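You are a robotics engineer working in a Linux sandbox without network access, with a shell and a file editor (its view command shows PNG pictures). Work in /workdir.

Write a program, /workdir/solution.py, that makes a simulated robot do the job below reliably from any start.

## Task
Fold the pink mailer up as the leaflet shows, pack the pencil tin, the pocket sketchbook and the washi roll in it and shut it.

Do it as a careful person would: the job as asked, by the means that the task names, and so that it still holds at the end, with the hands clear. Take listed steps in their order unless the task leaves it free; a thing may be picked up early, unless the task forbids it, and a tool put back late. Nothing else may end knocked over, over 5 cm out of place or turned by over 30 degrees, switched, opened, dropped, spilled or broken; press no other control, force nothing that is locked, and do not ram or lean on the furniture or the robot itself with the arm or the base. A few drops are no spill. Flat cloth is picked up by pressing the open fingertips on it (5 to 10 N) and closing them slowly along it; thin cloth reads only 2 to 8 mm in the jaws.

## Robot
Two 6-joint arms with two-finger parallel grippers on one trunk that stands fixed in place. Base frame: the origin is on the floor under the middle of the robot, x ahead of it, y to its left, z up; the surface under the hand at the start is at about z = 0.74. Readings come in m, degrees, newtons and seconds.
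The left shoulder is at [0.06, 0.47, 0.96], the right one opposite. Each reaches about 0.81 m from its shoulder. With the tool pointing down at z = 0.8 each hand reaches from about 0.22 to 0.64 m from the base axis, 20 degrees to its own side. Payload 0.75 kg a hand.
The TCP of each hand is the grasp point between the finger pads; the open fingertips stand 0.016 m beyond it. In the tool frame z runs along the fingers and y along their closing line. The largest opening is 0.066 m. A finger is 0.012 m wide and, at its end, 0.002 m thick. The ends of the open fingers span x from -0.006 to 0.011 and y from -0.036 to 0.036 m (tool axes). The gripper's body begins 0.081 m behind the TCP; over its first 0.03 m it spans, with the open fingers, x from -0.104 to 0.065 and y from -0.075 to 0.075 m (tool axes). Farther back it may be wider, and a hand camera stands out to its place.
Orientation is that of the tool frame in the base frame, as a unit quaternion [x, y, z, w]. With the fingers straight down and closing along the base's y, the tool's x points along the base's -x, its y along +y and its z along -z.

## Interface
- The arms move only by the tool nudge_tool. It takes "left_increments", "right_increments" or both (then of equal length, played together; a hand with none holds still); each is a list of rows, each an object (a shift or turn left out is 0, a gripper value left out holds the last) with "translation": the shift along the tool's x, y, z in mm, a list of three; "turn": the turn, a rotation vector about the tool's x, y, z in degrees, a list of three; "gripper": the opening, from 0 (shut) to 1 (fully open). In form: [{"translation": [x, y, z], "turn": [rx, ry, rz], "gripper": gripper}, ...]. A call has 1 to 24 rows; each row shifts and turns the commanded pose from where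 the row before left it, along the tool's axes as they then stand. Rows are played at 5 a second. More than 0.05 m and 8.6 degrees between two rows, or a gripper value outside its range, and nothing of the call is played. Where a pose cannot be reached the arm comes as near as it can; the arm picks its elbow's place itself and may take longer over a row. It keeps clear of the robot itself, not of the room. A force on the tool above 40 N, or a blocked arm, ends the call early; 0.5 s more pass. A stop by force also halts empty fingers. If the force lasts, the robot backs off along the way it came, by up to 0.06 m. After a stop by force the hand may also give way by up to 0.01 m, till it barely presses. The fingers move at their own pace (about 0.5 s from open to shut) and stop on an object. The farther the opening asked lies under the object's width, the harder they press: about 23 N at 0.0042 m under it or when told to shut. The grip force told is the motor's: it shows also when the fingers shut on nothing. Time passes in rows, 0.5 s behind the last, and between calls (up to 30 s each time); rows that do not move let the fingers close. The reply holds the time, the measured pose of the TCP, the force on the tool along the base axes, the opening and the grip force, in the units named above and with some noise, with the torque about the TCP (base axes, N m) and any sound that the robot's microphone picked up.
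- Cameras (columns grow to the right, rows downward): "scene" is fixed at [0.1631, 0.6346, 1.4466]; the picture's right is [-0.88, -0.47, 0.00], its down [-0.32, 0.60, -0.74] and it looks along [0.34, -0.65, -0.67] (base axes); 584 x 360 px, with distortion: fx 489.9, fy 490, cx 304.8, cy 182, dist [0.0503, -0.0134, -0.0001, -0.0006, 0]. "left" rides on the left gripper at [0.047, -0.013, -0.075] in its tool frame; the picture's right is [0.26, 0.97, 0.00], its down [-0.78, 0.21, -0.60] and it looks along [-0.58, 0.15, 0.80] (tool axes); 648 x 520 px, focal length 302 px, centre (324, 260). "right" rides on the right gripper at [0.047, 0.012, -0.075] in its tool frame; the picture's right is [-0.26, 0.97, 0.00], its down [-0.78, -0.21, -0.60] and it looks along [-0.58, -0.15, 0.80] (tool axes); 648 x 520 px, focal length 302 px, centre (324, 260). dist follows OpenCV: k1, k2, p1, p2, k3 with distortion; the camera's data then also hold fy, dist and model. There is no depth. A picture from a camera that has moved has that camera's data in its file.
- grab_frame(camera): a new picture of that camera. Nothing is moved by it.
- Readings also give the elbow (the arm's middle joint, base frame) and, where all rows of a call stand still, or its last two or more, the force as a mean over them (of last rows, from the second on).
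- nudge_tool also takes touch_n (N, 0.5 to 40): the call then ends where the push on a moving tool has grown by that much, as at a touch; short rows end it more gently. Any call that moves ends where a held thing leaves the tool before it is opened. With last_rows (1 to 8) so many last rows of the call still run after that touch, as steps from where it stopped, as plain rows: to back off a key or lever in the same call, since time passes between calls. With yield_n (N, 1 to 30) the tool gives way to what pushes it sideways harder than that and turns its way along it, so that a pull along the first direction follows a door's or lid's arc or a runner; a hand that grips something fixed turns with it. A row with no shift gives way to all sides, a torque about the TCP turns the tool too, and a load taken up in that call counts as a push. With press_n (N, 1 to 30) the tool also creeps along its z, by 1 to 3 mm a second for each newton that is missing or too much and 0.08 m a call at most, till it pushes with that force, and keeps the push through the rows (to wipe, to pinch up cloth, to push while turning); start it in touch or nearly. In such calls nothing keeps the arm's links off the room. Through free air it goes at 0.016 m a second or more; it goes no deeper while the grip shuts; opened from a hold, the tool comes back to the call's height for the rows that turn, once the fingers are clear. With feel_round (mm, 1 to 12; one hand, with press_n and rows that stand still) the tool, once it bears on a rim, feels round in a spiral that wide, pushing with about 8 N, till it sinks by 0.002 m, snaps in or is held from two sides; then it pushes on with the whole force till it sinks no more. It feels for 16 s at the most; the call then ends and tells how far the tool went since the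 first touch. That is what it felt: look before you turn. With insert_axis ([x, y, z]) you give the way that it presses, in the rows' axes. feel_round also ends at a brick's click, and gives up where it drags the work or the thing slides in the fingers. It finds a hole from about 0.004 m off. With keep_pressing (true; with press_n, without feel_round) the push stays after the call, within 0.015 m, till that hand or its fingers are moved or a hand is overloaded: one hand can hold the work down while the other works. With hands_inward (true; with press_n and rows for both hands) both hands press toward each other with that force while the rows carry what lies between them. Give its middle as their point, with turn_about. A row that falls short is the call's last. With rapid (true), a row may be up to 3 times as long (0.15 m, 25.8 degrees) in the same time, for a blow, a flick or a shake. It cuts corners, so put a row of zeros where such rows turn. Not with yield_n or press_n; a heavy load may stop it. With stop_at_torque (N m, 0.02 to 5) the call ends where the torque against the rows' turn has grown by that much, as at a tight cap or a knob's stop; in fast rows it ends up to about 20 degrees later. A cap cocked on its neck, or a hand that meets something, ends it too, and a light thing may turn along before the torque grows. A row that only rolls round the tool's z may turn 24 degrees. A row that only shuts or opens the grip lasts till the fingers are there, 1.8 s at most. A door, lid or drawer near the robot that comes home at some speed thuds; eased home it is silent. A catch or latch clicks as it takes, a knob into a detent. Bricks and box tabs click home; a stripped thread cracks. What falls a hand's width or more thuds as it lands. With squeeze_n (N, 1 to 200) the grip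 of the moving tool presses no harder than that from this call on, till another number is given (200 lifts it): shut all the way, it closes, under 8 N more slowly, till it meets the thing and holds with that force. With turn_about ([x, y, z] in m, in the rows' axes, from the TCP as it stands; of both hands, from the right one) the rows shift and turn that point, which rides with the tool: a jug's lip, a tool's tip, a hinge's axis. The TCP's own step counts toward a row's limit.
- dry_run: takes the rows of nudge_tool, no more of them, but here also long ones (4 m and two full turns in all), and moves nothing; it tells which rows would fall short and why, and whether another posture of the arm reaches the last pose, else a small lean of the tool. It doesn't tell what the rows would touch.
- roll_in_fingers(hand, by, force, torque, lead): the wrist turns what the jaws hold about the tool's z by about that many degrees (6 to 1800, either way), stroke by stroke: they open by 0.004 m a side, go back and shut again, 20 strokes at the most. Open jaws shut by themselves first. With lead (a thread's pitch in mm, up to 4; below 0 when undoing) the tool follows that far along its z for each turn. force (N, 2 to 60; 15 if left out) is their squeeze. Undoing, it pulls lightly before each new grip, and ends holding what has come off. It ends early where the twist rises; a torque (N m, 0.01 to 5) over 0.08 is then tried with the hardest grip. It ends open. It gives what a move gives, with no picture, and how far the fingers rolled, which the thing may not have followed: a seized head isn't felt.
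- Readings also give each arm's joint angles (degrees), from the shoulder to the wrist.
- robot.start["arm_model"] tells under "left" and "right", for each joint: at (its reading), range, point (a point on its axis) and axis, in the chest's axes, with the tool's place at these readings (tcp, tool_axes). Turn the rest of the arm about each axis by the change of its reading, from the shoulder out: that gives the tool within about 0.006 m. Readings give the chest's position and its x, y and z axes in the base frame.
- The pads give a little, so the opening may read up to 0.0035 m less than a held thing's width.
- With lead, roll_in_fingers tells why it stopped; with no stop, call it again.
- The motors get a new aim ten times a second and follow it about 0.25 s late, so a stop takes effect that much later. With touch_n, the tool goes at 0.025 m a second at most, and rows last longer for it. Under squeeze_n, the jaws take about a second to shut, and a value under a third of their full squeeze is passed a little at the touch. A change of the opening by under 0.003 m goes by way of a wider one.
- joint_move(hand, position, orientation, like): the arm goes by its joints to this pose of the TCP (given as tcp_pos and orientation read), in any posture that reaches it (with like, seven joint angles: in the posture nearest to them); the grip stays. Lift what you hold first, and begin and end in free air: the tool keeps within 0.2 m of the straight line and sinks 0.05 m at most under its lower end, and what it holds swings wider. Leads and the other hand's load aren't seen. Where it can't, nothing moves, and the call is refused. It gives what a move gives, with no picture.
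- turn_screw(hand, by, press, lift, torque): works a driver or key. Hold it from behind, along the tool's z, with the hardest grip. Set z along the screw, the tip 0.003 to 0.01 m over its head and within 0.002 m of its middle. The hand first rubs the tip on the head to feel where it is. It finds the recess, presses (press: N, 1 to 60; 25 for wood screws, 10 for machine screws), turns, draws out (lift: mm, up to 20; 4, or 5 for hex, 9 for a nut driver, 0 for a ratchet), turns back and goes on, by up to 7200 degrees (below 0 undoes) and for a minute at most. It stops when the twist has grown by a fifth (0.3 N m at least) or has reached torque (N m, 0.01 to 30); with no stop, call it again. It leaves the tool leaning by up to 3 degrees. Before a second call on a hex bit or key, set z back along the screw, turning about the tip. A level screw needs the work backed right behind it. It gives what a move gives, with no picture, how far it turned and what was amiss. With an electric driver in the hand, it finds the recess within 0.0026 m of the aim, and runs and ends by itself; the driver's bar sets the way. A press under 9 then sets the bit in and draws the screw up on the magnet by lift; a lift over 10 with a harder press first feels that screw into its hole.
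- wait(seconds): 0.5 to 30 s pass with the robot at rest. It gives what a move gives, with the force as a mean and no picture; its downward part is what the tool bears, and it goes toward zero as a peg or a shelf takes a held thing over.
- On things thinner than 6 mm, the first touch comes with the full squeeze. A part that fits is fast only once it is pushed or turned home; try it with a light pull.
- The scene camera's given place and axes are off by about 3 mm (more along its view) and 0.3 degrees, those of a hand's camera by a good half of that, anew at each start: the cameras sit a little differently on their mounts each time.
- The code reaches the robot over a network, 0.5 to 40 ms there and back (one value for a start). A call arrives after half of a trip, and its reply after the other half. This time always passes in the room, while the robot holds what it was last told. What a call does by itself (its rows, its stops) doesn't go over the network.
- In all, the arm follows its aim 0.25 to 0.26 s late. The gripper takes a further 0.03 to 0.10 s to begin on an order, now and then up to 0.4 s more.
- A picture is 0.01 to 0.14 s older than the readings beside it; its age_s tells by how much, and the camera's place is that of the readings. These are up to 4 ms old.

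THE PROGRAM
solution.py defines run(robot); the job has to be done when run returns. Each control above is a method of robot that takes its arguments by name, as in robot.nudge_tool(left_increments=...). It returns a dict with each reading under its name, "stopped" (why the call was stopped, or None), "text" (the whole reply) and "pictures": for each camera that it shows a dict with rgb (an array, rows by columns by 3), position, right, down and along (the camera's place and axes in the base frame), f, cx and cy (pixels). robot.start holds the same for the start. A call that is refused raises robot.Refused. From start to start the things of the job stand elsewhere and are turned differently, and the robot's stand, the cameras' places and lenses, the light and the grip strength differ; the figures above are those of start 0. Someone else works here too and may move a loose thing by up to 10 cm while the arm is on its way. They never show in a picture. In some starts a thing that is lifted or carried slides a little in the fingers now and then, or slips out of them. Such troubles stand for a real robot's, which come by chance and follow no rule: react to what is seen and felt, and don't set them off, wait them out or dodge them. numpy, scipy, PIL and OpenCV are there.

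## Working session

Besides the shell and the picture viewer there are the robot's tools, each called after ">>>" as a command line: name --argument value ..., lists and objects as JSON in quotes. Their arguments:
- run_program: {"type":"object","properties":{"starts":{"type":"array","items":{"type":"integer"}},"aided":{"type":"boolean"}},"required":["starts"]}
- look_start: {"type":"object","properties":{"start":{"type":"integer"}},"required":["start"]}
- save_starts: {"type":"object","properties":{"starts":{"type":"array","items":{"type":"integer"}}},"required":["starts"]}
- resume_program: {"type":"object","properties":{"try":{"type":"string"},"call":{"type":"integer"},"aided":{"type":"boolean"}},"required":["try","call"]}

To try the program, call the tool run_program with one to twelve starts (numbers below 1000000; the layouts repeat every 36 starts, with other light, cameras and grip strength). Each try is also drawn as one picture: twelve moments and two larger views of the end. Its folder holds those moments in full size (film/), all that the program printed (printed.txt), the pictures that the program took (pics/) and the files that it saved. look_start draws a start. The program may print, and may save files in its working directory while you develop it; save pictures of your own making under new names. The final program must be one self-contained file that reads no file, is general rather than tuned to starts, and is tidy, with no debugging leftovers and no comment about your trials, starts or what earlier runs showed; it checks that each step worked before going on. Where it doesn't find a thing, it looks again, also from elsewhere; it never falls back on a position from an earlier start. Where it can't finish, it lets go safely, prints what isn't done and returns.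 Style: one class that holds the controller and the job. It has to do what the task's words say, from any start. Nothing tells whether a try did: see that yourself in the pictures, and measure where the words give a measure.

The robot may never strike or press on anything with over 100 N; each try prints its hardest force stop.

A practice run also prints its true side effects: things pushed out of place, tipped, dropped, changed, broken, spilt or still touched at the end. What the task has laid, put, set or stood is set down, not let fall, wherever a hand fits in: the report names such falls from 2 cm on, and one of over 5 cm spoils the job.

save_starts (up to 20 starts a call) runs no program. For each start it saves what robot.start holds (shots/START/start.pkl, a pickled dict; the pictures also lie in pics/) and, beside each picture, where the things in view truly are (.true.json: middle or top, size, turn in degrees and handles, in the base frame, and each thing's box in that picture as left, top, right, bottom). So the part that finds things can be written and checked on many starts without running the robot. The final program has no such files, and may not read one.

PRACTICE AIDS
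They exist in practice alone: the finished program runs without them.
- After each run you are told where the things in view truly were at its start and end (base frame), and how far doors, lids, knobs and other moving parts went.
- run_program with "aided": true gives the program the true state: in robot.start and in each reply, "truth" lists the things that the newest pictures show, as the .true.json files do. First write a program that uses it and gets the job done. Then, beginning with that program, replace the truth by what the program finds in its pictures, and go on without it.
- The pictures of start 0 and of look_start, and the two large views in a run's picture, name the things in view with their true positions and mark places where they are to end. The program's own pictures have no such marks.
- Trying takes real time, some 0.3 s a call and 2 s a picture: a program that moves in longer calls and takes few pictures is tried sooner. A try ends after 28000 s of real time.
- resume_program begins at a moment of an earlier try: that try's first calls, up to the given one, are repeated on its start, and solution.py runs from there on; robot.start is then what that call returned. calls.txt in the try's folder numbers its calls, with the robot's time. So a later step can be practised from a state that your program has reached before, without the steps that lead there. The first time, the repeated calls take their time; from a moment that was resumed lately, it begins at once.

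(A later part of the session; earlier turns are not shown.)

```bash
cd /workdir; cat src/c_job.py
```

```text
    # ------------------------------------------------------------ folding

    def placed(self, name, point, fold):
        """A point of a panel's outer face, and the pose of that panel."""
        T = panel_poses({**self.fold, **fold})[name]
        return apply(T, [*point, 0]), T

    def work(self, hand, stroke, hold=None, force=0., weights=(1, 1, 1)):
        """Holds the card down with the other hand and goes to the start of a stroke."""
        if hold:
            self.let_go()
            self.make_way(OTHER[hand], [hold, drawn_back(hold, 75)])
            self.hold(OTHER[hand], hold, force)
        self.make_way(hand, stroke)
        self.travel(hand, stroke[0])
        self.move(hand, stroke[1:2])
        self.settle(hand, 1.5, 2, weights)

    def start(self, name, top=48):
        """Presses one fingertip on a flat panel, squeezes its edge with the other and turns it up till it keeps a little of the fold."""
        out, (outside, dip) = PANELS[name].out, self.nips[name]
        axis = np.cross(out, Z)

        def stroke(lean, edge, finger):
            R = spin(out, lean) @ aim(pointing(heading(-out), dip), out * finger)
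            foot = np.array([*edge, CARD + sole(R, OPEN)]) - out * (OPEN - outside)
            down = way(foot, R, OPEN, -finger)
            turned = [way(foot, spin(axis, a) @ R, OPEN - 4, -finger, fold={name: a})
                      for a in (0, .8, 2.3, 3.8, *top * np.array([.25, .5, .75, 1, .8, .55]))]
            return [shifted(down, Z * 45), shifted(down, Z * 6), down, *turned, shifted(turned[-1], Z * 60)]

        strokes = list(itertools.starmap(stroke, itertools.product((0, 10, -10, 20, -20, 30, -30, 40, -40), EDGES[name], (1, -1))))
        options = [(*rated, hand) for hand in HANDS for rated in self.ranked(hand, strokes, [name])[:1]]
        if not options:
            raise Halt(f'the {name} is out of reach')
        room, ways, hand = max(options, key=lambda option: option[0] - np.degrees(np.arccos(-option[1][0].pose[2, 2])) / 8)
        self.say('nip', hand, room, ways[0].pose[:3, 2] * 100)
        self.work(hand, ways, weights=(1, 1, 0))
        press = self.bear_down(hand, ways[2], 18, 30)
        shut, *turned = [w._replace(gap=40, force=-press * Z) for w in ways[3:-1]]
        self.move(hand, [shut], rest=5, squeeze_n=12)
        self.say('closed', press, self.opening(hand), self.miss(hand), outside, dip)
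        if self.opening(hand) < 54:
            self.nips[name] += 2 * (outside < 8), -.7 if self.miss(hand) @ out > 0 else .7
        else:
            self.nips[name] += self.opening(hand) - 61, 0
            self.move(hand, turned, 50)
            self.nips[name] += 0, .7 * (self.opening(hand) < 45)
            self.fold[name] = top * KEEPS - 8
        self.say('carried', press, self.opening(hand), self.miss(hand))
        w = self.here(hand)._replace(gap=OPEN)
        self.move(hand, [w, shifted(w, 0)], rest=2, squeeze_n=200)
        self.move(hand, [shifted(w, 60 * Z)])

    def slide(self, path):
        """Pinches a raised flap and slides the mailer by it through these poses, as far as the arm reaches."""
        def stroke(name, top, edge, lean, finger):
            out, rest = PANELS[name].out, self.fold[name]

            def at(a, gap, back=0.):
                point, T = self.placed(name, edge, {name: a})
                R = spin(np.cross(out, Z), max(0, 42 - a)) @ T[:3, :3] @ aim(spin(Z, lean) @ -out, Z * finger)
                clear = np.interp(a, (25, 42), (0, gap / 2)) - (0 if gap else CARD / 2)
                return way(point + R[:, 2] * depth - T[:3, 2] * clear + T[:3, :3] @ out * back, R, gap, -finger, fold={name: a})

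            depth = min(20, (self.placed(name, edge, {})[0][2] - 3 - abs(lean) / 10) / np.sin(np.radians(46)))
            held = [shifted(at(a, 0), 2 * Z) for a in np.linspace(max(rest, 42), max(rest, top), 3)]
            after = max(rest, top * KEEPS - 6)
            return ([shifted(at(rest, 30, depth + 14), 45 * Z), at(rest, 30, depth + 14), at(rest, 30), *held],
                    [shifted(at(max(after, 42), 0), 2 * Z), at(after, 30), at(after, 30, depth + 14), shifted(at(after, 30, depth + 14), 45 * Z)])

        def carried(w, pose):
            return w._replace(pose=inv(self.box) @ pose @ w.pose)

        flaps = [name for name in ('front wall', 'right inner wall', 'left inner wall')
                 if self.fold[name] > 9 and (name == 'front wall' or self.fold[name.replace('inner', 'outer')] < 15)]
        best = 0, 0
        for name, top, lean in itertools.product(flaps, (42, 66, 90), (0, 18, -18, 32, -32)):
            for edge, hand, finger in itertools.product(EDGES[name], HANDS[::-1], (1, -1)):
                there, away = stroke(name, top, edge, lean, finger)
                poses = np.array([carried(w, pose).pose for pose in path for w in (there[-1], *away)])
                rooms = np.minimum(self.reach(hand, poses, 30), hand_distance(poses, 30, self.things())).reshape(len(path), -1).min(1)
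                q = inverse(hand, self.box @ poses).reshape(len(path), -1, 6)
                swings = np.abs(q - np.r_[[inverse(hand, self.box @ there[-1].pose)], q[:-1, 0]][:, None]).max((1, 2))
                count = np.cumprod((rooms > 0) & (swings < 120)).sum()
                if count and (count, min(rooms[:count].min(), 6)) > best[:2]:
                    room = min(rooms[:count].min(), 6, self.clearance(hand, there, [name]))
                    if room > -3 and (count, room) > best[:2]:
                        best = count, room, hand, there, away
            if best[:2] == (len(path), 6):
                break
        if not best[0]:
            raise Halt('no flap to slide the mailer by')
        count, room, hand, there, away = best
        self.say('slide', hand, count, room, there[-1].fold, there[-1].pose[:3, 2] * 100)
        self.travel(OTHER[hand], self.parked(OTHER[hand]))
        self.work(hand, there)
        self.move(hand, there[2:3], 60)
        self.move(hand, there[3:4], 35, rest=4)
        self.say('pinched', self.opening(hand), self.miss(hand))
        self.move(hand, there[4:] + [carried(there[-1], pose) for pose in path[:count]], 80, rest=1)
        self.box = path[count - 1]
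        self.move(hand, away[:2], 50, rest=1)
        self.move(hand, away[2:])
        self.fold.update(away[-1].fold)

    def lift(self, hand, crease, name, edges, top, spots, push, force=14.):
        """Gets a finger under the raised edge of a panel, folds the crease to the angle top and lets it set."""
        out = PANELS[crease].out
        axis, start = np.cross(out, Z), self.fold[crease]
        leans = np.array((0, 12, 24, 34)) * -SIDE[hand] * -out[1] if out[1] else (0, 12, -12, 24, -24)

        def stroke(first, last, edge, lean, finger):
            def under(a, load=1):
                point, T = self.placed(name, edge, {crease: a})
                slant, gap = np.interp(a, (25, 110), (first, last)), np.interp(a, (55, 95), (OPEN, 30))
                R = spin(out, lean) @ aim(pointing(heading(-out), slant), out * finger)
                steep = spin(axis, max(a, 85 - slant))
                depth = min(11 + sole(R, OPEN), point[2] - 2.5 - sole(R, OPEN)) if a < 77 else 11 + sole(R, OPEN)
                inward = -out * np.interp(a, (20, 60), (push, 0))
                w = way(point - steep @ out * depth, R, gap, finger, (T[:3, 2] * push + inward) * load, {crease: a})
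                return touching(w, apply(T, patch(name, *edge)), -steep[:, 2], finger)

            ways = [shifted(under(start), out * 8 + Z * 45), shifted(under(start), out * 8)]
            ways += [under(a) for a in np.linspace(start, top, int((top - start) / 12) + 2)]
            ways += [under(a, 0) for a in np.linspace(top, max(start, top * KEEPS - 10), 5)[1:]]
            return ways + [shifted(ways[-1], out * 8 + Z * 45)]

        strokes = itertools.starmap(stroke, itertools.product((22, 8), (8, 20, 32), edges, leans, (1, -1)))
        self.press_through(hand, *self.plan(hand, strokes, spots, [name]), force, 5)

    def press_through(self, hand, ways, hold, force, back):
        self.say('tool', ways[0].pose[:3, 2] * 100)
        self.work(hand, ways, hold, force)
        self.move(hand, ways[2:-back], 70, rest=3)
        self.say('pressed', self.miss(hand), self.miss(self.holding))
        self.move(hand, ways[-back:], 80)
        self.fold.update({name: max(self.fold[name], a * KEEPS - 7) for name, a in ways[-back - 1].fold.items()})

    def push(self, hand, crease, contact, top, spots, load, avoid=np.zeros((0, 3))):
        """Folds a crease that is already raised to the angle top, with shut fingertips on the outer face of a panel."""
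        angles = np.linspace(self.fold[crease], top, int((top - self.fold[crease]) / 18) + 2)
        contacts = [contact(a) for a in angles]
        places = list(itertools.starmap(self.placed, contacts))
        arm = np.concatenate([where - np.outer(np.arange(90, 220, 20), pointing(90 + 90 * SIDE[hand], 35)) for where, _ in places])
        cloud = np.concatenate([widened(arm, 70), self.obstacles()] + [card_points({**self.fold, **fold}) for *_, fold in contacts])
        room, hold = self.best_hold(*self.holds(OTHER[hand], spots), cloud, 6)
        if hold is None:
            raise Halt('no room to hold the mailer')
        self.say('hold', round(room), apply(hold.pose, TIP), hold.pose[:3, 2] * 100)
        others = np.r_[thinned(widened(self.arm_points(OTHER[hand], hold), 8), 12), self.things()]
        ways = [Way(pose, 0., T[:3, 2] * load, fold)
                for pose, (_, T), (*_, fold) in zip(self.route(hand, contacts, others, avoid), places, contacts)]
        near = shifted(ways[0], -unit(ways[0].force * [1, 1, 0]) * 9)
        back = [shifted(w, 0) for w in ways[max(0, np.searchsorted(angles, top * KEEPS - 4) - 1):-1][::-1]]
        stroke = [shifted(near, -near.pose[:3, 2] * 35), near, *ways, *back, shifted(back[-1], -back[-1].pose[:3, 2] * 35)]
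        self.press_through(hand, stroke, hold, 22, len(back) + 1)

    def bend_back_wall(self):
        """Pushes the lid forward, first by its wing and then ever lower down, so that no other crease gives way."""
        def contact(a):
            x, y = [np.interp(a, (40, 75, 95), stops) for stops in ((103, 62, 45), (184, 152, 128))]
            return 'lid' if x < 72 else 'right lid wing', (x, y), {'back wall': a}

        self.push('right', 'back wall', contact, 156, [(-135, -10), (-120, -10)], 3)

    def swing(self, hand, end):
        """Pushes an ear round its upright crease, low down so that its wall gives way but little, and never from behind the lid's wing."""
        name, wall, s = f'{hand} {end} ear', f'{end} wall', SIDE[hand]
        y = np.sign(PANELS[name].outline[0, 1]) * (51.5 + 12 / np.sin(np.radians(self.fold[wall])))

        def contact(a):
            return name, (s * 117, y), {name: a, wall: self.fold[wall] + np.interp(a, (0, 16, 60, 160), (0, 8, 2, -6))}

        wing = f'{hand} lid wing'
        swept = [apply(panel_poses({**self.fold, 'back wall': self.fold['back wall'] + a})[wing], panel_points(wing)) for a in range(-35, 26, 10)]
        self.push(hand, name, contact, 164, [(-10 * s, 0), (-25 * s, 0), (-45 * s, 0)], 1.5, thinned(np.concatenate(swept), 12))

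    def brace(self, hand, *ends):
        """Presses on the ears of one side and draws them on till their walls stand upright; with both, it goes on holding the box."""
        s, ears, walls = SIDE[hand], [f'{hand} {end} ear' for end in ends], [f'{end} wall' for end in ends]
        wing = f'{hand} lid wing'  # gives way if the hand brushes it
        self.let_go()

        def points(x, fold):
            found = [self.placed(ear, (x * s, np.sign(PANELS[ear].outline[0, 1]) * (171.2 - .59 * x)), fold)[0] for ear in ears]
            return found[0], found[-1] + Y / 100

        x = next((x for x in range(116, 123) if norm(np.subtract(*points(x, {}))[:2]) < OPEN + 5), 123)

        def stroke(turn, tilt, finger):
            def at(t, force):
                fold = {name: self.fold[name] + (91 - self.fold[name]) * t for name in walls + ears}
                front, back = points(x, fold)
                R = aim(pointing(heading(back - front) + (90 - turn) * s, tilt), (back - front) * finger)
                lower = unit(R[:, 2] * 61 + R[:, 0] * 22 * np.sign(R[2, 0]))
                tip = (front + back) / 2 + lower * 14 + R[:, 0] * 5.5 * np.sign(R[2, 0])
                return way(tip, R, np.clip(norm((back - front)[:2]) - 5, 0, OPEN), 0, -Z * force, {**fold, wing: self.fold[wing] / 3})

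            last = [at(1, 18)] if ends[1:] else [at(.4, 1), shifted(at(.4, 0), Z * 40 + s * 15 * X)]
            return [shifted(at(0, 0), Z * 50 + s * 15 * X), shifted(at(0, 0), Z * 10), at(0, 9), at(.5, 9), at(1, 9), *last]

        strokes = itertools.starmap(stroke, itertools.product((0,) if ends[1:] else (0, 20, 35), (56, 50, 62), (1, -1)))
        ways = self.roomiest(hand, strokes, ears)
        self.work(hand, ways)
        self.move(hand, ways[2:5], 15, rest=1)
        self.say('braced', x, self.opening(hand), self.miss(hand))
        self.move(hand, ways[5:], 50)
        self.fold.update({name: ways[-1].fold[name] for name in walls + ears})
        if ends[1:]:
            self.holding = hand

    def tighten(self):
        """Draws the ears on by what the walls still lack."""
        w, (front, back) = self.here(self.holding), [np.clip(88 - self.fold[wall], 0, 10) * .85 for wall in WALLS]
        to = frame(p=[0, (front - back) / 2, -(front + back) / 2]) @ w.pose
        self.move(self.holding, [w._replace(pose=to, gap=max(0, w.gap - front - back))], 8, rest=2)
        self.say('braced', self.opening(self.holding), self.miss(self.holding))

    def open_lid(self, hand, to):
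        """Bends the lid back, out of the hands' way."""
        def stroke(x, azimuth, tilt, roll):
            def at(a):
                point, T = self.placed('lid', (x * SIDE[hand], 195), {'lid': a})
                R = aim(pointing(90 + azimuth * SIDE[hand], tilt + (a - to) / 4), spin(Z, roll) @ X)
                return way(point + T[:3, 2] * 6, R, fold={'lid': a})

            ways = list(map(at, np.linspace(self.fold['lid'], to, 7)))
            return [shifted(ways[0], 15 * Z - 25 * Y), *ways, *ways[-2:2:-1], shifted(ways[3], 30 * Z - 15 * Y)]

        strokes = itertools.starmap(stroke, itertools.product((50,), (30, 15, 50), (30, 38, 22), range(0, 360, 45)))
        ways = self.roomiest(hand, strokes, ['lid', 'tuck flap'])
        self.travel(hand, ways[0])
        self.move(hand, ways[1:8], 90, rest=2)
        self.say('lid', self.miss(hand))
        self.move(hand, ways[8:])
        self.fold['lid'] = to * KEEPS

    def roll_over(self, hand, spots):
        """Rolls a raised side wall over its ears: one finger takes the inner wall round, the other backs the outer wall."""
        s, names = SIDE[hand], [f'{hand} {part}' for part in SIDE_WALL]
        first = np.array([self.fold[name] for name in names[:3]])
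        again, over = first[1:].sum() > 60, first.sum() > 225
        stages = [*np.linspace((first[0], 30, 66), (90, 30, 66), 4)] if again else [*np.linspace(first, np.maximum(first, (90, 35, 38)), 5), (90, 46, 50)]
        stages += [(90, 57, 63), (90, 68, 74), (90, 80, 76), (90, 82, 76, 207)]

        def stroke(early, tilt, y, finger):
            def at(outer, top, inner, x=192):
                fold = dict(zip(names, (outer, top, inner, 90, 90) if outer > 80 else (outer, top, inner)))
                if again and outer < 90:
                    w, turn = at(90, top, inner), [panel_poses({**self.fold, names[0]: a})[names[0]] for a in (outer, 90)]
                    return Way(turn[0] @ inv(turn[1]) @ w.pose, w.gap, np.zeros(3), fold)
                lean = np.interp(outer + top + inner, (60, 100, 180, 248), (46, 36, 20, 2))
                R = spin(X, np.interp(lean, (20, 36), (tilt, early))) @ aim(pointing(90 + 90 * s, lean), -s * finger * X)
                point, T = self.placed(names[2], (x * s, y), fold)
                gap = np.clip((87 - s * point[0]) / np.cos(np.radians(lean)), 13, OPEN)
                w = way(point, R, gap, finger, T[:3, 2] * 2 - Z * 3 * (x > 192), fold)
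                return touching(w, apply(T, patch(names[2], x * s, y)), -T[:3, 2], finger)

            ways = list(itertools.starmap(at, stages))
            if over:
                return [shifted(ways[-1], Z * up)._replace(gap=50) for up in (100, 65, 30)] + ways[-1:]
            near = shifted(ways[0], s * 10 * X + again * 6 * Z)
            return [shifted(near, s * 30 * X + 20 * Z + again * 10 * Z), near, *ways]

        strokes = itertools.starmap(stroke, itertools.product((8, 0), (16, 8), (0, -8, 8), (s, -s)))
        ways, hold = self.plan(hand, strokes, spots, names)
        self.work(hand, ways, hold, 18)
        self.move(hand, ways[2:], 55, rest=1)
        self.fold.update(ways[-1].fold)
        self.say('rolled', self.opening(hand), self.miss(hand))
        return [shifted(w, 0) for w in ways]

    def press_home(self, hand, w, clicks):
        """Presses down ever harder: a little past a click, else as far as the stop on force allows or till the fingers slide."""
        for force in range(7, 50, 7):
            self.move(hand, [w._replace(force=-force * Z)], 30, rest=1)
            if norm(self.now[f'{hand}_force']) > (13 if self.clicks > clicks else 25) or self.miss(hand)[2] < -6:
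                break
        self.say('seated', self.opening(hand), self.miss(hand), force, norm(self.now[f'{hand}_force']))
        self.move(hand, [w._replace(force=-force / 3 * Z), w], 30)

    def seat(self, hand):
        """Pinches the rolled wall low down, which brings its tab over the slot, and then presses its ridge till the tab clicks."""
        s, low, clicks = SIDE[hand], self.here(hand), self.clicks
        middle, R = np.array([80 * s, apply(low.pose, TIP)[1], 0]), low.pose[:3, :3]
        self.move(hand, [way(middle + 16 * Z, R)], 10, rest=4, squeeze_n=22)
        self.say('pinched', self.opening(hand), self.miss(hand))
        pinched = 6.5 < self.opening(hand) < 12
        middle[0] += self.miss(hand)[0]
        if pinched:
            self.press_home(hand, way(middle + (16 + self.miss(hand)[2]) * Z, R), clicks)
            middle[0] += self.miss(hand)[0]
        self.move(hand, [way(middle + 16 * Z, R, 28)], rest=2, squeeze_n=200)
        if pinched:
            ridge = way(middle + [-3.5 * s, 0, 68], R)
            self.move(hand, [way(middle + 80 * Z, R, 28), shifted(ridge, 12 * Z), shifted(ridge, 6 * Z)], 70, rest=1)
            self.settle(hand, 1, 3, (1, .3, 0))
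            self.press_home(hand, ridge, clicks)
            self.move(hand, [shifted(ridge, 30 * Z)], 50)
        if self.clicks > clicks:
            self.latched.append(hand)
            self.fold.update(zip([f'{hand} {part}' for part in SIDE_WALL], (90, 86, 94, 90, 90)))
        return pinched

    def from_side(self, hand, T, slant, finger):
        """The tool's axes for fingers that come from the side and close across a panel that lies at T."""
        return T[:3, :3] @ aim(spin(Z, slant * SIDE[hand]) @ X * -SIDE[hand], Z * finger)

    def hold_lid(self, hand):
        """Pinches the lid from the side, across its flat wing."""
        s, name, T = SIDE[hand], f'{hand} lid wing', panel_poses(self.fold)['lid']
        self.let_go()

        def stroke(slant, finger):
            R = self.from_side(hand, T, slant, finger)
            grip = way(apply(T, [52 * s, 160, CARD / 2]), R, 56)
            return [shifted(grip, -far * R[:, 2]) for far in (125, 90, 45, 0)]

        ways = self.roomiest(hand, itertools.starmap(stroke, itertools.product((12, 0, 24), (1, -1))), [name, 'lid'])
        self.work(hand, ways)
        self.move(hand, ways[2:], 80)
        self.move(hand, [ways[-1]._replace(gap=0)], rest=4)
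        self.say('lid held', self.opening(hand), self.miss(hand))
        self.holding, self.way_out, self.fold[name] = hand, ways[::-1], 0.

    def bend(self, hand, crease, name, ys, top, spots=()):
        """Pinches a panel from the side and turns it round a crease."""
        s, start, rest = SIDE[hand], self.fold[crease], top * KEEPS - 8

        def stroke(slant, y, finger):
            def at(a, gap=0, back=0):
                T = panel_poses({**self.fold, crease: a})[name]
                R = self.from_side(hand, T, slant, finger)
                return way(apply(T, [50 * s, y, CARD / 2]) - back * R[:, 2], R, gap, fold={crease: a})

            clear = 28 if name == 'tuck flap' else 85
            return [at(start, 44, clear + 40), at(start, 44, clear), at(start, 44), *map(at, np.linspace(start, top, 10)),
                    *map(at, np.linspace(top, rest, 5)), at(rest, 36), at(rest, 36, clear + 30)]

        strokes = itertools.starmap(stroke, itertools.product((0, 12, -12, 24, 36), ys, (1, -1)))
        ways, hold = self.plan(hand, strokes, spots, [name, 'lid', f'{hand} lid wing'])
        self.work(hand, ways, hold, 18)
        self.move(hand, ways[2:3], 60)
        self.move(hand, ways[3:4], rest=5, squeeze_n=14)
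        self.say('pinched', self.opening(hand), self.miss(hand))
        self.move(hand, ways[4:13], 80, rest=2)
        self.say('bent', self.opening(hand), self.miss(hand))
        self.move(hand, ways[13:-2], 80)
        self.move(hand, ways[-2:-1], rest=2, squeeze_n=200)
        self.move(hand, ways[-1:])
        self.fold.update(ways[-1].fold)

    def fold_wing(self, hand):
        """One finger takes the wing round while the other goes behind the lid; then the two press it flat and hold the lid."""
        s, name, T = SIDE[hand], f'{hand} lid wing', panel_poses(self.fold)['lid']

        def stroke(slant, finger):
            R = self.from_side(hand, T, slant, finger)

            def at(x, z, a, gap=46, load=0):
                force = T[:3, :3] @ spin(Y, -s * a) @ Z * load
                return way(apply(T, [s * (72 + x), 168 + max(0, x - 10) * np.tan(np.radians(slant)), z]), R, gap, finger, force, {name: a})

            arc = [at(38 * np.cos(np.radians(a)), 38 * np.sin(np.radians(a)), a, load=1.3 * (a > 0)) for a in np.linspace(-25, 90, 7)]
            return [at(105, -18, 0), at(66, -18, 0), *arc, at(-26, 36, 126, load=1.7), at(-44, 34, 142, 42, 1.5),
                    at(-54, 21, 157, 25), at(-59, 10, 170, 0),
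                    at(-56, 21, 157, 25), at(-52, 40, 132), at(-44, 61, 102, OPEN), at(10, 61, 102, OPEN), at(70, 61, 102, OPEN)]

        strokes = itertools.starmap(stroke, itertools.product((12, 0, 24), (1, -1)))
        ways = self.roomiest(hand, strokes, [name, 'lid'])
        self.work(hand, ways)
        self.move(hand, ways[2:-7], 70)
        self.move(hand, ways[-7:-5], 30, rest=3)
        self.say('wing pressed', self.opening(hand), self.miss(hand))
        self.let_go()
        self.fold.update(ways[-1].fold)
        self.holding, self.way_out = hand, ways[-5:]

    def lower_lid(self, hand, to=68):
        """Draws the lid forward from behind with shut fingers, so that its wings enter the box."""
        s, start = SIDE[hand], self.fold['lid']

        def stroke(x, lean, roll):
            def at(a):
                fold = {'lid': a, 'back wall': np.interp(a, (-30, 20), (self.fold['back wall'], 90))}
                corner, T = self.placed('lid', (x * s, 214.4), fold)
                R = aim(spin(Y, lean * s) @ -Z, spin(Z, roll) @ X)
                down = unit(R[:, 2] * np.interp(a, (0, 20), (1, 0)) - T[:3, 1] * np.interp(a, (0, 20), (0, 1)))
                return touching(way(corner + down * 30, R, force=T[:3, 2], fold=fold), apply(T, patch('lid', x * s, 198)),
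                                unit(Y * np.interp(a, (0, 20), (1, 0)) - T[:3, 2] * np.interp(a, (0, 20), (0, 1))))

            ways = list(map(at, np.linspace(start, to, int((to - start) / 12) + 2)))
            near, back = shifted(ways[0], 10 * Y), [shifted(at(a), 0) for a in np.linspace(to, to - 40, 4)[1:]]
            return [shifted(near, -125 * near.pose[:3, 2]), shifted(near, -45 * near.pose[:3, 2]), near, *ways, *back, shifted(back[-1], 70 * Z)]

        strokes = itertools.starmap(stroke, itertools.product((25, 40), (16, 24, 32, 8), (90, 270, 0, 180)))
        ways, hold = self.plan(hand, strokes, [(-82 * s, y, 66) for y in (0, -20)], LID)
        self.work(hand, ways, hold, 18)
        self.move(hand, ways[2:-4], 60, rest=1)
        self.say('lowered', self.miss(hand))
        self.move(hand, ways[-4:], 50)
        self.fold.update({'lid': 21., 'back wall': 90.})

    def tuck(self, hand):
        """Two fingers straddle the lid's front edge, bend the flap in behind the front wall and bring the lid down."""
        s, lid, flap = SIDE[hand], self.fold['lid'], self.fold['tuck flap']
        stages = [*np.linspace((lid, flap), (52, 126), 6), (60, 126), (69, 122)]

        def stroke(x, lean, finger):
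            def at(lid, flap, tilt=None):
                fold = {'lid': lid, 'tuck flap': flap, 'back wall': 90}
                rear, front = self.placed('lid', (x * s, 177), fold)[0], self.placed('tuck flap', (x * s, 247), fold)[0]
                across = unit(rear - front) if tilt is None else spin(X, tilt) @ Y
                R = aim(spin(across, lean * s) @ np.cross(across, X), across * finger)
                return way(rear + R[:, 2] * -5.5 * np.sin(np.radians(lean)), R, norm(rear - front) if tilt is None else OPEN, finger, fold=fold)

            ways = list(itertools.starmap(at, stages)) + [at(71, 108, 24), at(80, 98, 16), at(91, 90, 16)]
            return [drawn_back(ways[0], 65), shifted(ways[0], -14 * ways[0].pose[:3, 2]), *ways]

        ways = self.roomiest(hand, itertools.starmap(stroke, itertools.product((20, 35), (8, 16, 24, 0), (1, -1))), LID)
        self.work(hand, ways)
        self.move(hand, ways[2:], 40)
        self.press_shut(hand, ways[-1])

    def press_shut(self, hand, w):
        """With one fingertip on the lid and the other before the front wall, draws the walls upright so that the flap wedges."""
        closed = shifted(w, 9.5 * Y + 3 * Z)._replace(gap=40, force=-12 * Z)
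        self.move(hand, [w._replace(force=-10 * Z)], 30, rest=1)
        self.say('on lid', self.miss(hand))
        self.move(hand, [closed], 8, rest=4, squeeze_n=8)
        self.say('shut', self.opening(hand), self.miss(hand))
        self.move(hand, [shifted(closed, 2 * Z)._replace(gap=56), shifted(closed, 14 * Z)._replace(gap=56)], 15, squeeze_n=200)
        self.move(hand, [drawn_back(closed, 70)._replace(gap=56)])
        self.fold.update({'front wall': 90., 'back wall': 90., 'lid': 91., 'tuck flap': 88.})

    # ------------------------------------------------------------ packing

    def pack(self, name):
        """Takes a thing from where it was seen and sets it down at its spot in the box."""
        hand, (pose, size) = 'left', self.places[name]
        here, there, gap = inv(self.box) @ pose, frame(p=[*THINGS[name].spot, CARD]), size[0] + 7
        turns = range(0, 360, 30 if size[0] == size[1] else 180)
        self.carrying = name

        def stroke(T, R, heights, gap):
            low = way(apply(T, Z * (3.5 + sole(R, OPEN))), T[:3, :3] @ R, gap)
            return [shifted(low, -far * low.pose[:3, 2]) for far in heights]

        options = []
        for tilt in 0, 10, -10, 20, -20, 30, -30:
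            R = aim(pointing(90, tilt), X)
            picks = [stroke(here @ frame(spin(Z, turn)), R, (90, 28, 0), min(OPEN, gap + 15)) for turn in turns]
            puts = [stroke(there @ frame(spin(Z, turn)), R, (115, 28, 0), gap) for turn in (0, 180)]
            picks, puts = [self.ranked(hand, strokes, enough=6.)[:1] for strokes in (picks, puts)]
            options += [(min(pick[0], put[0]), pick[1], put[1]) for pick in picks for put in puts]
        self.carrying = None
        if not options:
            raise Halt(f'the {name} is out of reach')
        room, pick, put = max(options, key=lambda option: option[0])
        self.say('pack', name, room, pick[0].pose[:3, 2] * 100, put[0].pose[:3, 2] * 100)
        self.make_way(hand, pick + put)
        self.travel(hand, pick[0])
        misfit, place = find_thing(self.shot(hand), name, self.floor)
        self.say('again', misfit, place and place.pose[:3, 3] - pose[:3, 3])
        if misfit > 30 or norm(place.pose[:3, 3] - pose[:3, 3]) > 8:
            raise Halt(f'the {name} has moved')
        self.move(hand, pick[1:2])
        self.settle(hand, 1.5, 2)
        self.move(hand, pick[2:], 40)
        self.settle(hand, 1.5, 1, (0, 0, 1))
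        self.move(hand, [pick[2]._replace(gap=0)], rest=5, squeeze_n=18)
        self.say('gripped', self.opening(hand), self.miss(hand))
        if abs(self.opening(hand) + 1.5 - size[0]) > 4:
            raise Halt(f'the {name} is not in the fingers')
        self.carrying, off = name, (self.miss(hand)[2] + .5) * Z
        self.move(hand, [shifted(pick[2], 30 * Z)._replace(gap=0), pick[0]._replace(gap=0)], 80)
        self.travel(hand, put[0]._replace(gap=0))
        self.move(hand, [put[1]._replace(gap=0)], 80)
        self.settle(hand, 1.2, 3)
        self.move(hand, [shifted(put[2], off)._replace(gap=0, force=-2 * Z)], 30, rest=1)
        self.say('put', self.opening(hand), self.miss(hand))
        self.carrying, self.places[name] = None, Place(self.box @ there, size)
        self.move(hand, [shifted(put[2], off)], rest=3, squeeze_n=200)
        self.move(hand, put[1::-1], 60)
```

```bash
cd /workdir; cat src/a_geom.py src/d_steps.py
```

```text
"""Folds the roll-end mailer, packs it and shuts it. Lengths are in mm, angles in degrees, forces in N.

Box frame: origin under the middle of the base, x to the right side wall, y to the lid, z up.
"""
import functools
import itertools
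import re
from collections import namedtuple

import cv2
import numpy as np
from scipy.optimize import least_squares
from scipy.spatial import ConvexHull
from scipy.spatial.transform import Rotation

inv, norm = np.linalg.inv, np.linalg.norm
X, Y, Z = np.eye(3)
Halt = RuntimeError

# ---------------------------------------------------------------- the robot

HANDS = ('left', 'right')
OTHER = {'left': 'right', 'right': 'left'}
SIDE = {'left': -1, 'right': 1}
SHOULDER = {'left': np.array([60., 470, 960]), 'right': np.array([60., -470, 960])}
SENSE = {'left': np.array([-1., 1, 1, -1, 1, -1]), 'right': np.ones(6)}
UPPER_ARM, BEND, FOREARM, HAND = np.hypot(300, 60), np.arctan2(60, 300), 300., 199.7
LIMITS = np.array([[-170, -100, 36, -168, 14, -166], [170, 68, 172, 168, 121, 166]], float)
DEAD_BAND = np.array([.1, .81, .39, .14, .15, .17])
STIFFNESS = np.array([1150, 4600, 4000, 900, 1100, 200.])  # N mm a degree
TIP, OPEN = np.array([4., 0, 16]), 66.
TABLE, PLATFORM = 740., (170., 833.)


def unit(v):
    return np.asarray(v, float) / norm(v)


def spin(axis, angle):
    return cv2.Rodrigues(np.asarray(axis, float) * np.radians(angle))[0]


def rotvec(R):
    return Rotation.from_matrix(R).as_rotvec(degrees=True)


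def frame(R=np.eye(3), p=0):
    T = np.eye(4)
    T[:3, :3], T[:3, 3] = R, p
    return T


def planar(x, y, yaw, z=TABLE):
    return frame(spin(Z, yaw), [x, y, z])


def heading(v):
    return np.degrees(np.arctan2(v[1], v[0]))


def wrap(angle, period=360):
    return (angle + period / 2) % period - period / 2


def apply(T, points):
    """Points moved by a pose, or by each of a stack of poses."""
    return np.asarray(points, float) @ T[..., :3, :3].swapaxes(-1, -2) + (T[:3, 3] if T.ndim == 2 else T[:, None, :3, 3])


def between(A, B, t):
    return frame(A[:3, :3] @ spin(rotvec(A[:3, :3].T @ B[:3, :3]), t), A[:3, 3] + (B[:3, 3] - A[:3, 3]) * t)


def apart(A, B):
    """Distance and angle between two poses."""
    return norm(A[:3, 3] - B[:3, 3]), np.degrees(np.arccos(np.clip((np.sum(A[:3, :3] * B[:3, :3]) - 1) / 2, -1, 1)))


def pointing(azimuth, tilt):
    """The direction that is tilt off straight down, toward azimuth."""
    a, t = np.radians([azimuth, tilt])
    return np.array([np.sin(t) * np.cos(a), np.sin(t) * np.sin(a), -np.cos(t)])


def aim(along, closing):
    z = unit(along)
    y = unit(closing - z * np.dot(closing, z))
    return np.stack([np.cross(y, z), y, z], 1)


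def basic(k, angle):
    R = np.eye(3)
    i, j = (k + 1) % 3, (k + 2) % 3
    R[i, i] = R[j, j] = np.cos(angle)
    R[j, i] = np.sin(angle)
    R[i, j] = -R[j, i]
    return R


def chain(hand, q):
    """Joint axes, a point on each, and the tool's pose."""
    a = np.radians(q) * SENSE[hand]
    turret = basic(2, a[0])
    elbow = SHOULDER[hand] + turret @ basic(1, a[1]) @ [60, 0, 300]
    fore = turret @ basic(1, a[1] + a[2] - np.pi / 2)
    wrist = elbow + fore[:, 0] * FOREARM
    rolled = fore @ basic(0, a[3])
    last = rolled @ basic(1, a[4]) @ basic(0, a[5])
    axes = np.array([Z, turret[:, 1], turret[:, 1], fore[:, 0], rolled[:, 1], last[:, 0]]) * SENSE[hand][:, None]
    points = np.array([SHOULDER[hand], SHOULDER[hand], elbow, wrist, wrist, wrist])
    return axes, points, frame(last @ basic(1, np.pi / 2), wrist + last[:, 0] * HAND)


def forward(hand, q):
    return chain(hand, q)[2]


def inverse(hand, T):
    """Joint angles for a tool pose or a stack of them; out of reach the elbow comes out straight, beyond LIMITS."""
    x, y, z, p = T[..., :3, :].T
    w = (p.T - z.T * HAND - SHOULDER[hand]).T
    bend = np.arccos(np.clip(((w * w).sum(0) - UPPER_ARM ** 2 - FOREARM ** 2) / (2 * UPPER_ARM * FOREARM), -1, 1))
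    a0, a2 = np.arctan2(w[1], w[0]), bend + BEND
    a1 = (np.arctan2(np.hypot(w[0], w[1]), w[2]) - BEND
          - np.arctan2(FOREARM * np.sin(bend), UPPER_ARM + FOREARM * np.cos(bend)))

    def along_forearm(v, pitch=a1 + a2):
        return (v[0] * np.cos(a0) + v[1] * np.sin(a0)) * np.sin(pitch) + v[2] * np.cos(pitch)

    wrist = (np.arctan2(z[1] * np.cos(a0) - z[0] * np.sin(a0), along_forearm(z, a1 + a2 + np.pi / 2)),
             np.arccos(np.clip(along_forearm(z), -1, 1)), np.arctan2(along_forearm(y), -along_forearm(x)))
    return np.degrees([a0, a1, a2, *wrist]).T * SENSE[hand]


def tip_jacobian(hand, q):
    axes, points, T = chain(hand, q)
    return np.cross(axes, apply(T, TIP) - points).T


def sag(hand, q):
    """How far the joints give way under the part of the arm's weight that the motors leave to them."""
    axes, points, T = chain(hand, q)
    moments = 8.8 * (points[2] - points) * (np.arange(6) < 2)[:, None] + 4.6 * (points[3] - points) + 1.4 * (T[:3, 3] - points)
    return -np.cross(axes, moments)[:, 2] / STIFFNESS


def corners(xs, ys, zs):
    return np.array(list(itertools.product(xs, ys, zs)), float)


@functools.lru_cache(None)
def gripper(gap):
    """The hand as convex parts, the two fingers first: for each its planes and points along its edges."""
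    g = gap / 2
    shapes = [np.r_[corners((-1.5, 9.5), (s * g, s * (g + 2.5)), (16,)),
                    corners((-27, 29), (s * (g + 4), s * (g + 25)), (-45, -72))] for s in (1, -1)]
    shapes += [corners((-26, 28), (-75, 75), (-99, -73)), corners((-34, 34), (-32, 32), (-230, -80)),
               corners((-110, -35), (-24, 24), (-137, -95)), corners((30, 63), (-26, 26), (-97, -68))]
    parts = []
    for shape in shapes:
        planes = np.unique(ConvexHull(shape).equations.round(5), axis=0)
        lies = np.abs(shape @ planes[:, :3].T + planes[:, 3]) < .01
        edges = [np.linspace(shape[i], shape[j], int(norm(shape[i] - shape[j]) / 16) + 2)
                 for i, j in itertools.combinations(range(len(shape)), 2) if (lies[i] & lies[j]).sum() >= 2]
        parts.append((planes, np.unique(np.concatenate(edges).round(2), axis=0)))
    return parts


FINGERS, BODY = slice(2), slice(2, None)


def hand_points(T, gap, parts=slice(None)):
    return apply(T, np.concatenate([points for _, points in gripper(round(gap))[parts]]))


def hand_distance(T, gap, cloud, parts=slice(None)):
    """For a pose or each of a stack, how far the points of a cloud stay from the hand; below 0 inside it."""
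    if T.ndim == 2:
        return hand_distance(T[None], gap, cloud, parts)[0]
    if not len(T):
        return np.zeros(0)
    if len(T) > 64:
        return np.concatenate([hand_distance(T[i:i + 64], gap, cloud, parts) for i in range(0, len(T), 64)])
    back, least = inv(T), np.full(len(T), 40.)
    for planes, points in gripper(round(gap))[parts]:
        span = apply(T, points[::3]).reshape(-1, 3)
        near = cloud[((cloud > span.min(0) - 55) & (cloud < span.max(0) + 55)).all(1)]
        heights = (planes @ back).astype(np.float32) @ np.c_[near, np.ones(len(near))].T.astype(np.float32)
        least = np.minimum(least, heights.max(1).min(1, initial=40))
    return least


def thinned(cloud, cell):
    return cloud[np.unique((cloud / cell).round() @ [1e6, 1e3, 1], return_index=True)[1]]


# ---------------------------------------------------------------- the mailer

Panel = namedtuple('Panel', 'parent hinge out outline')
CARD = 3.
KEEPS = .57  # the share of a fold that the card keeps


def blank():
    """The panels of the flat blank: parent, a point of the crease, the way out from it, and the outline."""
    def both(half):
        return half + [(-x, y) for x, y in half[::-1]]

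    def placed(outline, sx, sy=1):
        return [(x * sx, y * sy) for x, y in outline]

    ear = [(80, 54.5), (123, 54.5), (127.1, 58), (127.1, 96.3), (102.7, 110.7), (80, 112.4)]
    wing = [(72, 116), (84, 119.3), (97.3, 126.6), (112.4, 140.7), (125.8, 159), (125.8, 188.3), (72, 207.7)]
    panels = {'base': (None, (0, 0), Y, both([(83.2, -51.5), (83.2, 51.5)])),
              'front wall': ('base', (0, -51.5), -Y, both([(80, -51.5), (80, -114.3)])),
              'back wall': ('base', (0, 51.5), Y, both([(80, 51.5), (80, 114.6)])),
              'lid': ('back wall', (0, 114.6), Y, both([(72, 114.6), (72, 214.4)])),
              'tuck flap': ('lid', (0, 214.4), Y, both([(67.3, 214.4), (67.3, 252), (64.4, 261), (57.7, 267.3), (49, 270.5)]))}
    for side, s in SIDE.items():
        for name, parent, x, outline in (
                ('front ear', 'front wall', 80, placed(ear, s, -1)),
                ('back ear', 'back wall', 80, placed(ear, s)),
                ('lid wing', 'lid', 72, placed(wing, s)),
                ('outer wall', 'base', 83.2, placed([(83.2, -53), (146.4, -53), (146.4, 53), (83.2, 53)], s)),
                ('wall top', f'{side} outer wall', 146.4, placed([(146.4, -48.5), (153.1, -48.7), (153.1, 48.7), (146.4, 48.5)], s)),
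                ('inner wall', f'{side} wall top', 153.1, placed([(153.1, -48.7), (214, -45.9), (214, 45.9), (153.1, 48.7)], s))):
            panels[f'{side} {name}'] = (parent, (x * s, 0), X * s, outline)
    return {name: Panel(parent, np.array([*hinge, CARD / 2]), out, np.array(outline, float))
            for name, (parent, hinge, out, outline) in panels.items()}


PANELS = blank()
CREASES = list(PANELS)[1:]
ENDS, WALLS = ('front', 'back'), ('front wall', 'back wall')
SIDE_WALL = ('outer wall', 'wall top', 'inner wall', 'front ear', 'back ear')
EDGES = {'front wall': [(30, -114.3), (-30, -114.3)], 'right lid wing': [(125.8, 174)],
         **{f'{side} inner wall': [(214 * s, 0), (214 * s, 22), (214 * s, -22)] for side, s in SIDE.items()}}  # where flaps are taken
LID = ('lid', 'tuck flap', 'left lid wing', 'right lid wing')


def by_fold(function):
    """Remembers what a function gave for the latest crease angles."""
    cached = functools.lru_cache(400)(lambda angles, *more: function(dict(zip(CREASES, angles)), *more))
    return lambda fold, *more: cached(tuple(fold[name] for name in CREASES), *more)


@by_fold
def panel_poses(fold):
    """For each panel the map from the flat blank into the box frame."""
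    poses = {'base': np.eye(4)}
    for name in CREASES:
        panel = PANELS[name]
        R = spin((panel.out[1], -panel.out[0], 0), fold[name])
        poses[name] = poses[panel.parent] @ frame(R, panel.hinge - R @ panel.hinge)
    return poses


@functools.lru_cache(None)
def panel_points(name):
    outline = PANELS[name].outline
    rim = [np.linspace(a, b, int(norm(a - b) / 5) + 2)[:-1] for a, b in zip(outline, np.roll(outline, -1, 0))]
    grid = corners(*[np.arange(lo, hi, 11) for lo, hi in zip(outline.min(0), outline.max(0))], [1])
    points = np.concatenate(rim + [grid[(grid @ ConvexHull(outline).equations.T).max(1) < -3, :2]])
    return np.c_[points, np.full(len(points), CARD / 2)]


@by_fold
def card_points(fold, without=()):
    """Points of the panels that stand clear of the table."""
    poses = panel_poses(fold)
    points = np.concatenate([apply(poses[name], panel_points(name)) for name in CREASES if name not in without])
    return points[points[:, 2] > 5]


def widened(cloud, by):
    """A cloud with a margin, which may differ from point to point."""
    return np.concatenate([cloud + step * by for step in np.r_[np.eye(3), -np.eye(3)]])


@by_fold
def card_shell(fold):
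    """The panels with a margin that grows with the height, as the doubt about their place does."""
    points = card_points(fold)
    return thinned(np.r_[points, widened(points, np.clip(points[:, 2:] / 5 - 10, 0, 14))], 7)


Way = namedtuple('Way', 'pose gap force fold')


def way(tip, R, gap=0., finger=0, force=(0, 0, 0), fold=None):
    """A waypoint in the box frame, by the tip of one finger (1, -1) or the point between the tips (0)."""
    return Way(frame(R, tip - R @ (TIP + Y * finger * gap / 2)), gap, np.array(force, float), fold or {})


def shifted(w, by):
    return w._replace(pose=frame(p=by) @ w.pose, force=np.zeros(3))


def drawn_back(w, far):
    return shifted(w, unit(Z - w.pose[:3, 2]) * far)


TURNS = np.array([frame(aim(pointing(azimuth, tilt), spin(Z, azimuth + roll) @ X))
                  for tilt, azimuth, roll in itertools.product(range(10, 65, 9), range(0, 360, 12), range(0, 360, 30))])

SKIN = np.concatenate([np.linspace((x0, y * 2.5, 16), (x1, y * 29, -45), 30) for x0, x1 in ((-1.5, -27), (9.5, 29)) for y in (1, -1)])


def against(name, T, point, spread):
    """The poses in which shut fingers touch the outer face of a panel that lies at T, or its edge, near a point of it."""
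    local = frame(T[:3, :3].T) @ TURNS
    local = local[local[:, 2, 2] > -.4]
    local[:, :3, 3] = [*point, 0] - local[:, :3, :3] @ TIP
    skin, sides = apply(local, SKIN), ConvexHull(PANELS[name].outline).equations
    height = np.where((skin[..., :2] @ sides[:, :2].T + sides[:, 2]).max(2) < 0, skin[..., 2], -np.inf)
    local[:, 2, 3] -= height.max(1)
    return T @ local[norm(skin[np.arange(len(skin)), height.argmax(1), :2] - point, axis=1) < spread]


def sole(R, gap=0.):
    """How far the lowest corner of a fingertip (of both, if shut) lies under the tip's middle."""
    return 5 * abs(R[2, 0]) + (0 if gap else 2.5 * abs(R[2, 1]))


@functools.lru_cache(None)
def patch(name, x, y):
    """Dense points of a panel's outer face round one of its points."""
    outline = PANELS[name].outline
    rim = [np.linspace(a, b, int(norm(a - b) / 1.5) + 2) for a, b in zip(outline, np.roll(outline, -1, 0))]
    grid = corners(*[np.arange(-21, 22, 1.5) + c for c in (x, y)], [1])
    points = np.concatenate(rim + [grid[(grid @ ConvexHull(outline).equations.T).max(1) < 0, :2]])
    return np.c_[points, np.zeros(len(points))]


def touching(w, cloud, away, finger=0):
    """The waypoint moved along away till its finger (0: both) just touches the cloud."""
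    local, along = (cloud - w.pose[:3, 3]) @ w.pose[:3, :3], away @ w.pose[:3, :3]
    shifts = []
    for planes, _ in gripper(round(w.gap))[{1: slice(1), -1: slice(1, 2), 0: FINGERS}[finger]]:
        rate = planes[:, :3] @ along + 1e-9
        t = (local @ planes[:, :3].T + planes[:, 3]) / rate
        enter, leave = t[:, rate > 0].max(1), t[:, rate < 0].min(1)
        shifts += list(leave[enter <= leave])
    return w._replace(pose=frame(p=away * max(shifts, default=0)) @ w.pose)

    # ------------------------------------------------------------ the job

    def attempt(self, what, done, action, *moved, tries=3):
        """Acts, looks and acts again till a step is done; without what, the job goes on even if it is not."""
        trouble = 'it did not hold'
        for _ in range(tries):
            if done():
                return
            self.mark(what)
            try:
                action()
                self.let_go()
            except Halt as halt:
                trouble = halt
                self.say('TROUBLE', halt)
                self.back_off()
            self.look(*moved)
        if what and not done():
            raise Halt(f'{what}: {trouble}')

    def spot(self, wanted, fold, room=12):
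        """The nearest pose, turned alike, at which the card lies on the table and keeps clear of the tray and the leaflet."""
        poses, shifts = panel_poses(fold), corners(np.arange(-150, 101, 5), np.arange(-150, 151, 5), [0])
        card = apply(wanted, thinned(np.concatenate([apply(poses[name], panel_points(name)) for name in PANELS]), 12))
        base = apply(wanted, panel_points('base'))
        shifts = shifts[(shifts @ self.ahead < self.from_leaflet(card).min() - room) & (shifts @ self.ahead > self.front + 5 - (base @ self.ahead).min())]
        for shift in shifts[norm(shifts, axis=1).argsort()]:
            if beyond(self.tray, card[card[:, 2] < TABLE + 35] + shift).min() > 14:
                return frame(p=shift) @ wanted
        return wanted

    def place(self, x, y, yaw=-90, fold=None, room=12, tries=3):
        """Slides the mailer to where both arms can work on it, with room behind it even when the creases go as far as fold."""
        to = self.spot(planar(x, y, yaw), {**self.fold, **(fold or {})}, room)

        def slide():
            self.slide([self.spot(between(self.box, to, t), self.fold) for t in np.linspace(0, 1, 7)[1:-1]] + [to])

        self.say('place', to[:2, 3])
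        self.attempt(None, lambda: np.less(apart(self.box, to), (12, 4)).all(), slide, *[name for name in EDGES if self.fold[name] > 9], tries=tries)

    def fold_to(self, name, least, action, *moved, tries=3):
        self.attempt(f'folding the {name}', lambda: self.fold[name] > least, action, name, *moved, tries=tries)

    def start_fold(self, name):
        self.fold_to(name, 11, lambda: self.start(name), tries=6)

    def raise_walls(self):
        nearest = min(('right inner wall', 'front wall', 'left inner wall'), key=lambda name: (self.box[:3, :3] @ PANELS[name].out) @ [.2, 1, 0])
        for name in dict.fromkeys((nearest, 'right inner wall')):
            self.start_fold(name)
            self.place(370, -110, tries=2)
        for name in 'left inner wall', 'right lid wing':
            self.start_fold(name)
        spots = [(-20, 0), (-40, 0), (-60, 0), (-60, -25), (-105, -10)]
        self.fold_to('back wall', 30, lambda: self.lift('right', 'back wall', 'right lid wing', [(103, 196.5)], 108, spots, 1.5), 'lid', 'right lid wing')
        self.fold_to('back wall', 62, self.bend_back_wall, 'lid', 'right lid wing')
        self.place(373, -110)
        self.start_fold('front wall')
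        edges, spots = [(24, -114.3), (44, -114.3), (62, -114.3)], [(-25, 30), (-45, 30), (-60, 25), (-100, 20)]
        self.fold_to('front wall', 65, lambda: self.lift('right', 'front wall', 'front wall', edges, 144, spots, 3, 22))

    def fold_ears(self):
        for end, hand in itertools.product(ENDS, HANDS):
            self.fold_to(f'{hand} {end} ear', 72, lambda: self.swing(hand, end), f'{end} wall')

    def stand_walls(self, hand):
        """Holds the front and back walls upright by their ears, with the lid bent back."""
        for end, wall in zip(ENDS, WALLS):
            self.attempt(None, lambda: self.fold[wall] > 64, lambda: self.brace(hand, end), wall, tries=2)
        self.brace(hand, *ENDS)
        self.look(*WALLS)
        if min(map(self.fold.get, WALLS)) < 78:
            raise Halt('the walls did not come upright')
        if self.fold['lid'] > -30:
            self.open_lid(OTHER[hand], -100)
            self.look('lid', *WALLS)
        self.tighten()

    def roll_wall(self, hand):
        s, first, (outer, top, inner, *_) = SIDE[hand], not self.latched, [f'{hand} {part}' for part in SIDE_WALL]
        spots = [(-20 * s, 0), (-40 * s, 0), (0, 0)] if first else [(-81 * s, y, 66) for y in (0, -20, 20)]

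        def roll():
            if first:
                self.stand_walls(OTHER[hand])
            ways = self.roll_over(hand, () if first else spots)
            if norm(self.miss(hand)) > 14 or not self.seat(hand):
                self.move(hand, ways[::-1], 55)
                self.fold.update({outer: 51., top: 34., inner: 70.})

        self.fold_to(outer, 35, lambda: self.lift(hand, outer, inner, [(214 * s, -20)], 100, spots, 1.5, 16), top, inner)
        if first:
            self.place(345, -50, fold={'back wall': 85, 'lid': -90})
        self.attempt(f'locking the {hand} wall', lambda: hand in self.latched, roll, outer, top, inner)
        self.place(340, 0, room=12 if first else 95)

    def is_packed(self, name):
        return beyond(Place(self.box, (122, 80)), self.places[name].pose[:3, 3]) < 0

    def pack_things(self):
        for name in THINGS:
            self.mark(name)
            for _ in range(7):
                self.find(name)
                if self.is_packed(name):
                    break
                try:
                    self.pack(name)
                except Halt as halt:
                    self.say('TROUBLE', halt)
                    self.back_off()
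                    self.look()
            else:
                raise Halt(f'packing the {name}')
            self.packed.append(name)
        self.look()

    def fold_lid_flaps(self):
        def fold():
            self.hold_lid('left')
            if self.fold['tuck flap'] < 50:
                self.bend('right', 'tuck flap', 'tuck flap', [243], 140)
            self.fold_wing('right')
            self.fold_wing('left')

        self.attempt('folding the lid\'s flaps', lambda: self.fold['tuck flap'] > 50 and min(self.fold[name] for name in LID[2:]) > 78, fold, *LID)

    def shut(self):
        def close():
            self.lower_lid('right')
            self.look('lid')
            self.tuck('right')

        self.place(350, 0, -94)
        self.attempt('shutting the lid', lambda: self.fold['back wall'] + self.fold['lid'] > 175, close, 'lid', 'tuck flap', tries=1)

    def steps(self):
        return [('find the mailer and the things', self.prepare), ('raise the front and back walls', self.raise_walls),
                ('fold the ears in', self.fold_ears), ('roll the left wall over', lambda: self.roll_wall('left')),
                ('roll the right wall over', lambda: self.roll_wall('right')), ('pack the things', self.pack_things),
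                ('fold the lid\'s wings and flap', self.fold_lid_flaps), ('shut the lid', self.shut)]

    def prepare(self):
        self.find_mailer()
        self.survey(self.calibrate())
```

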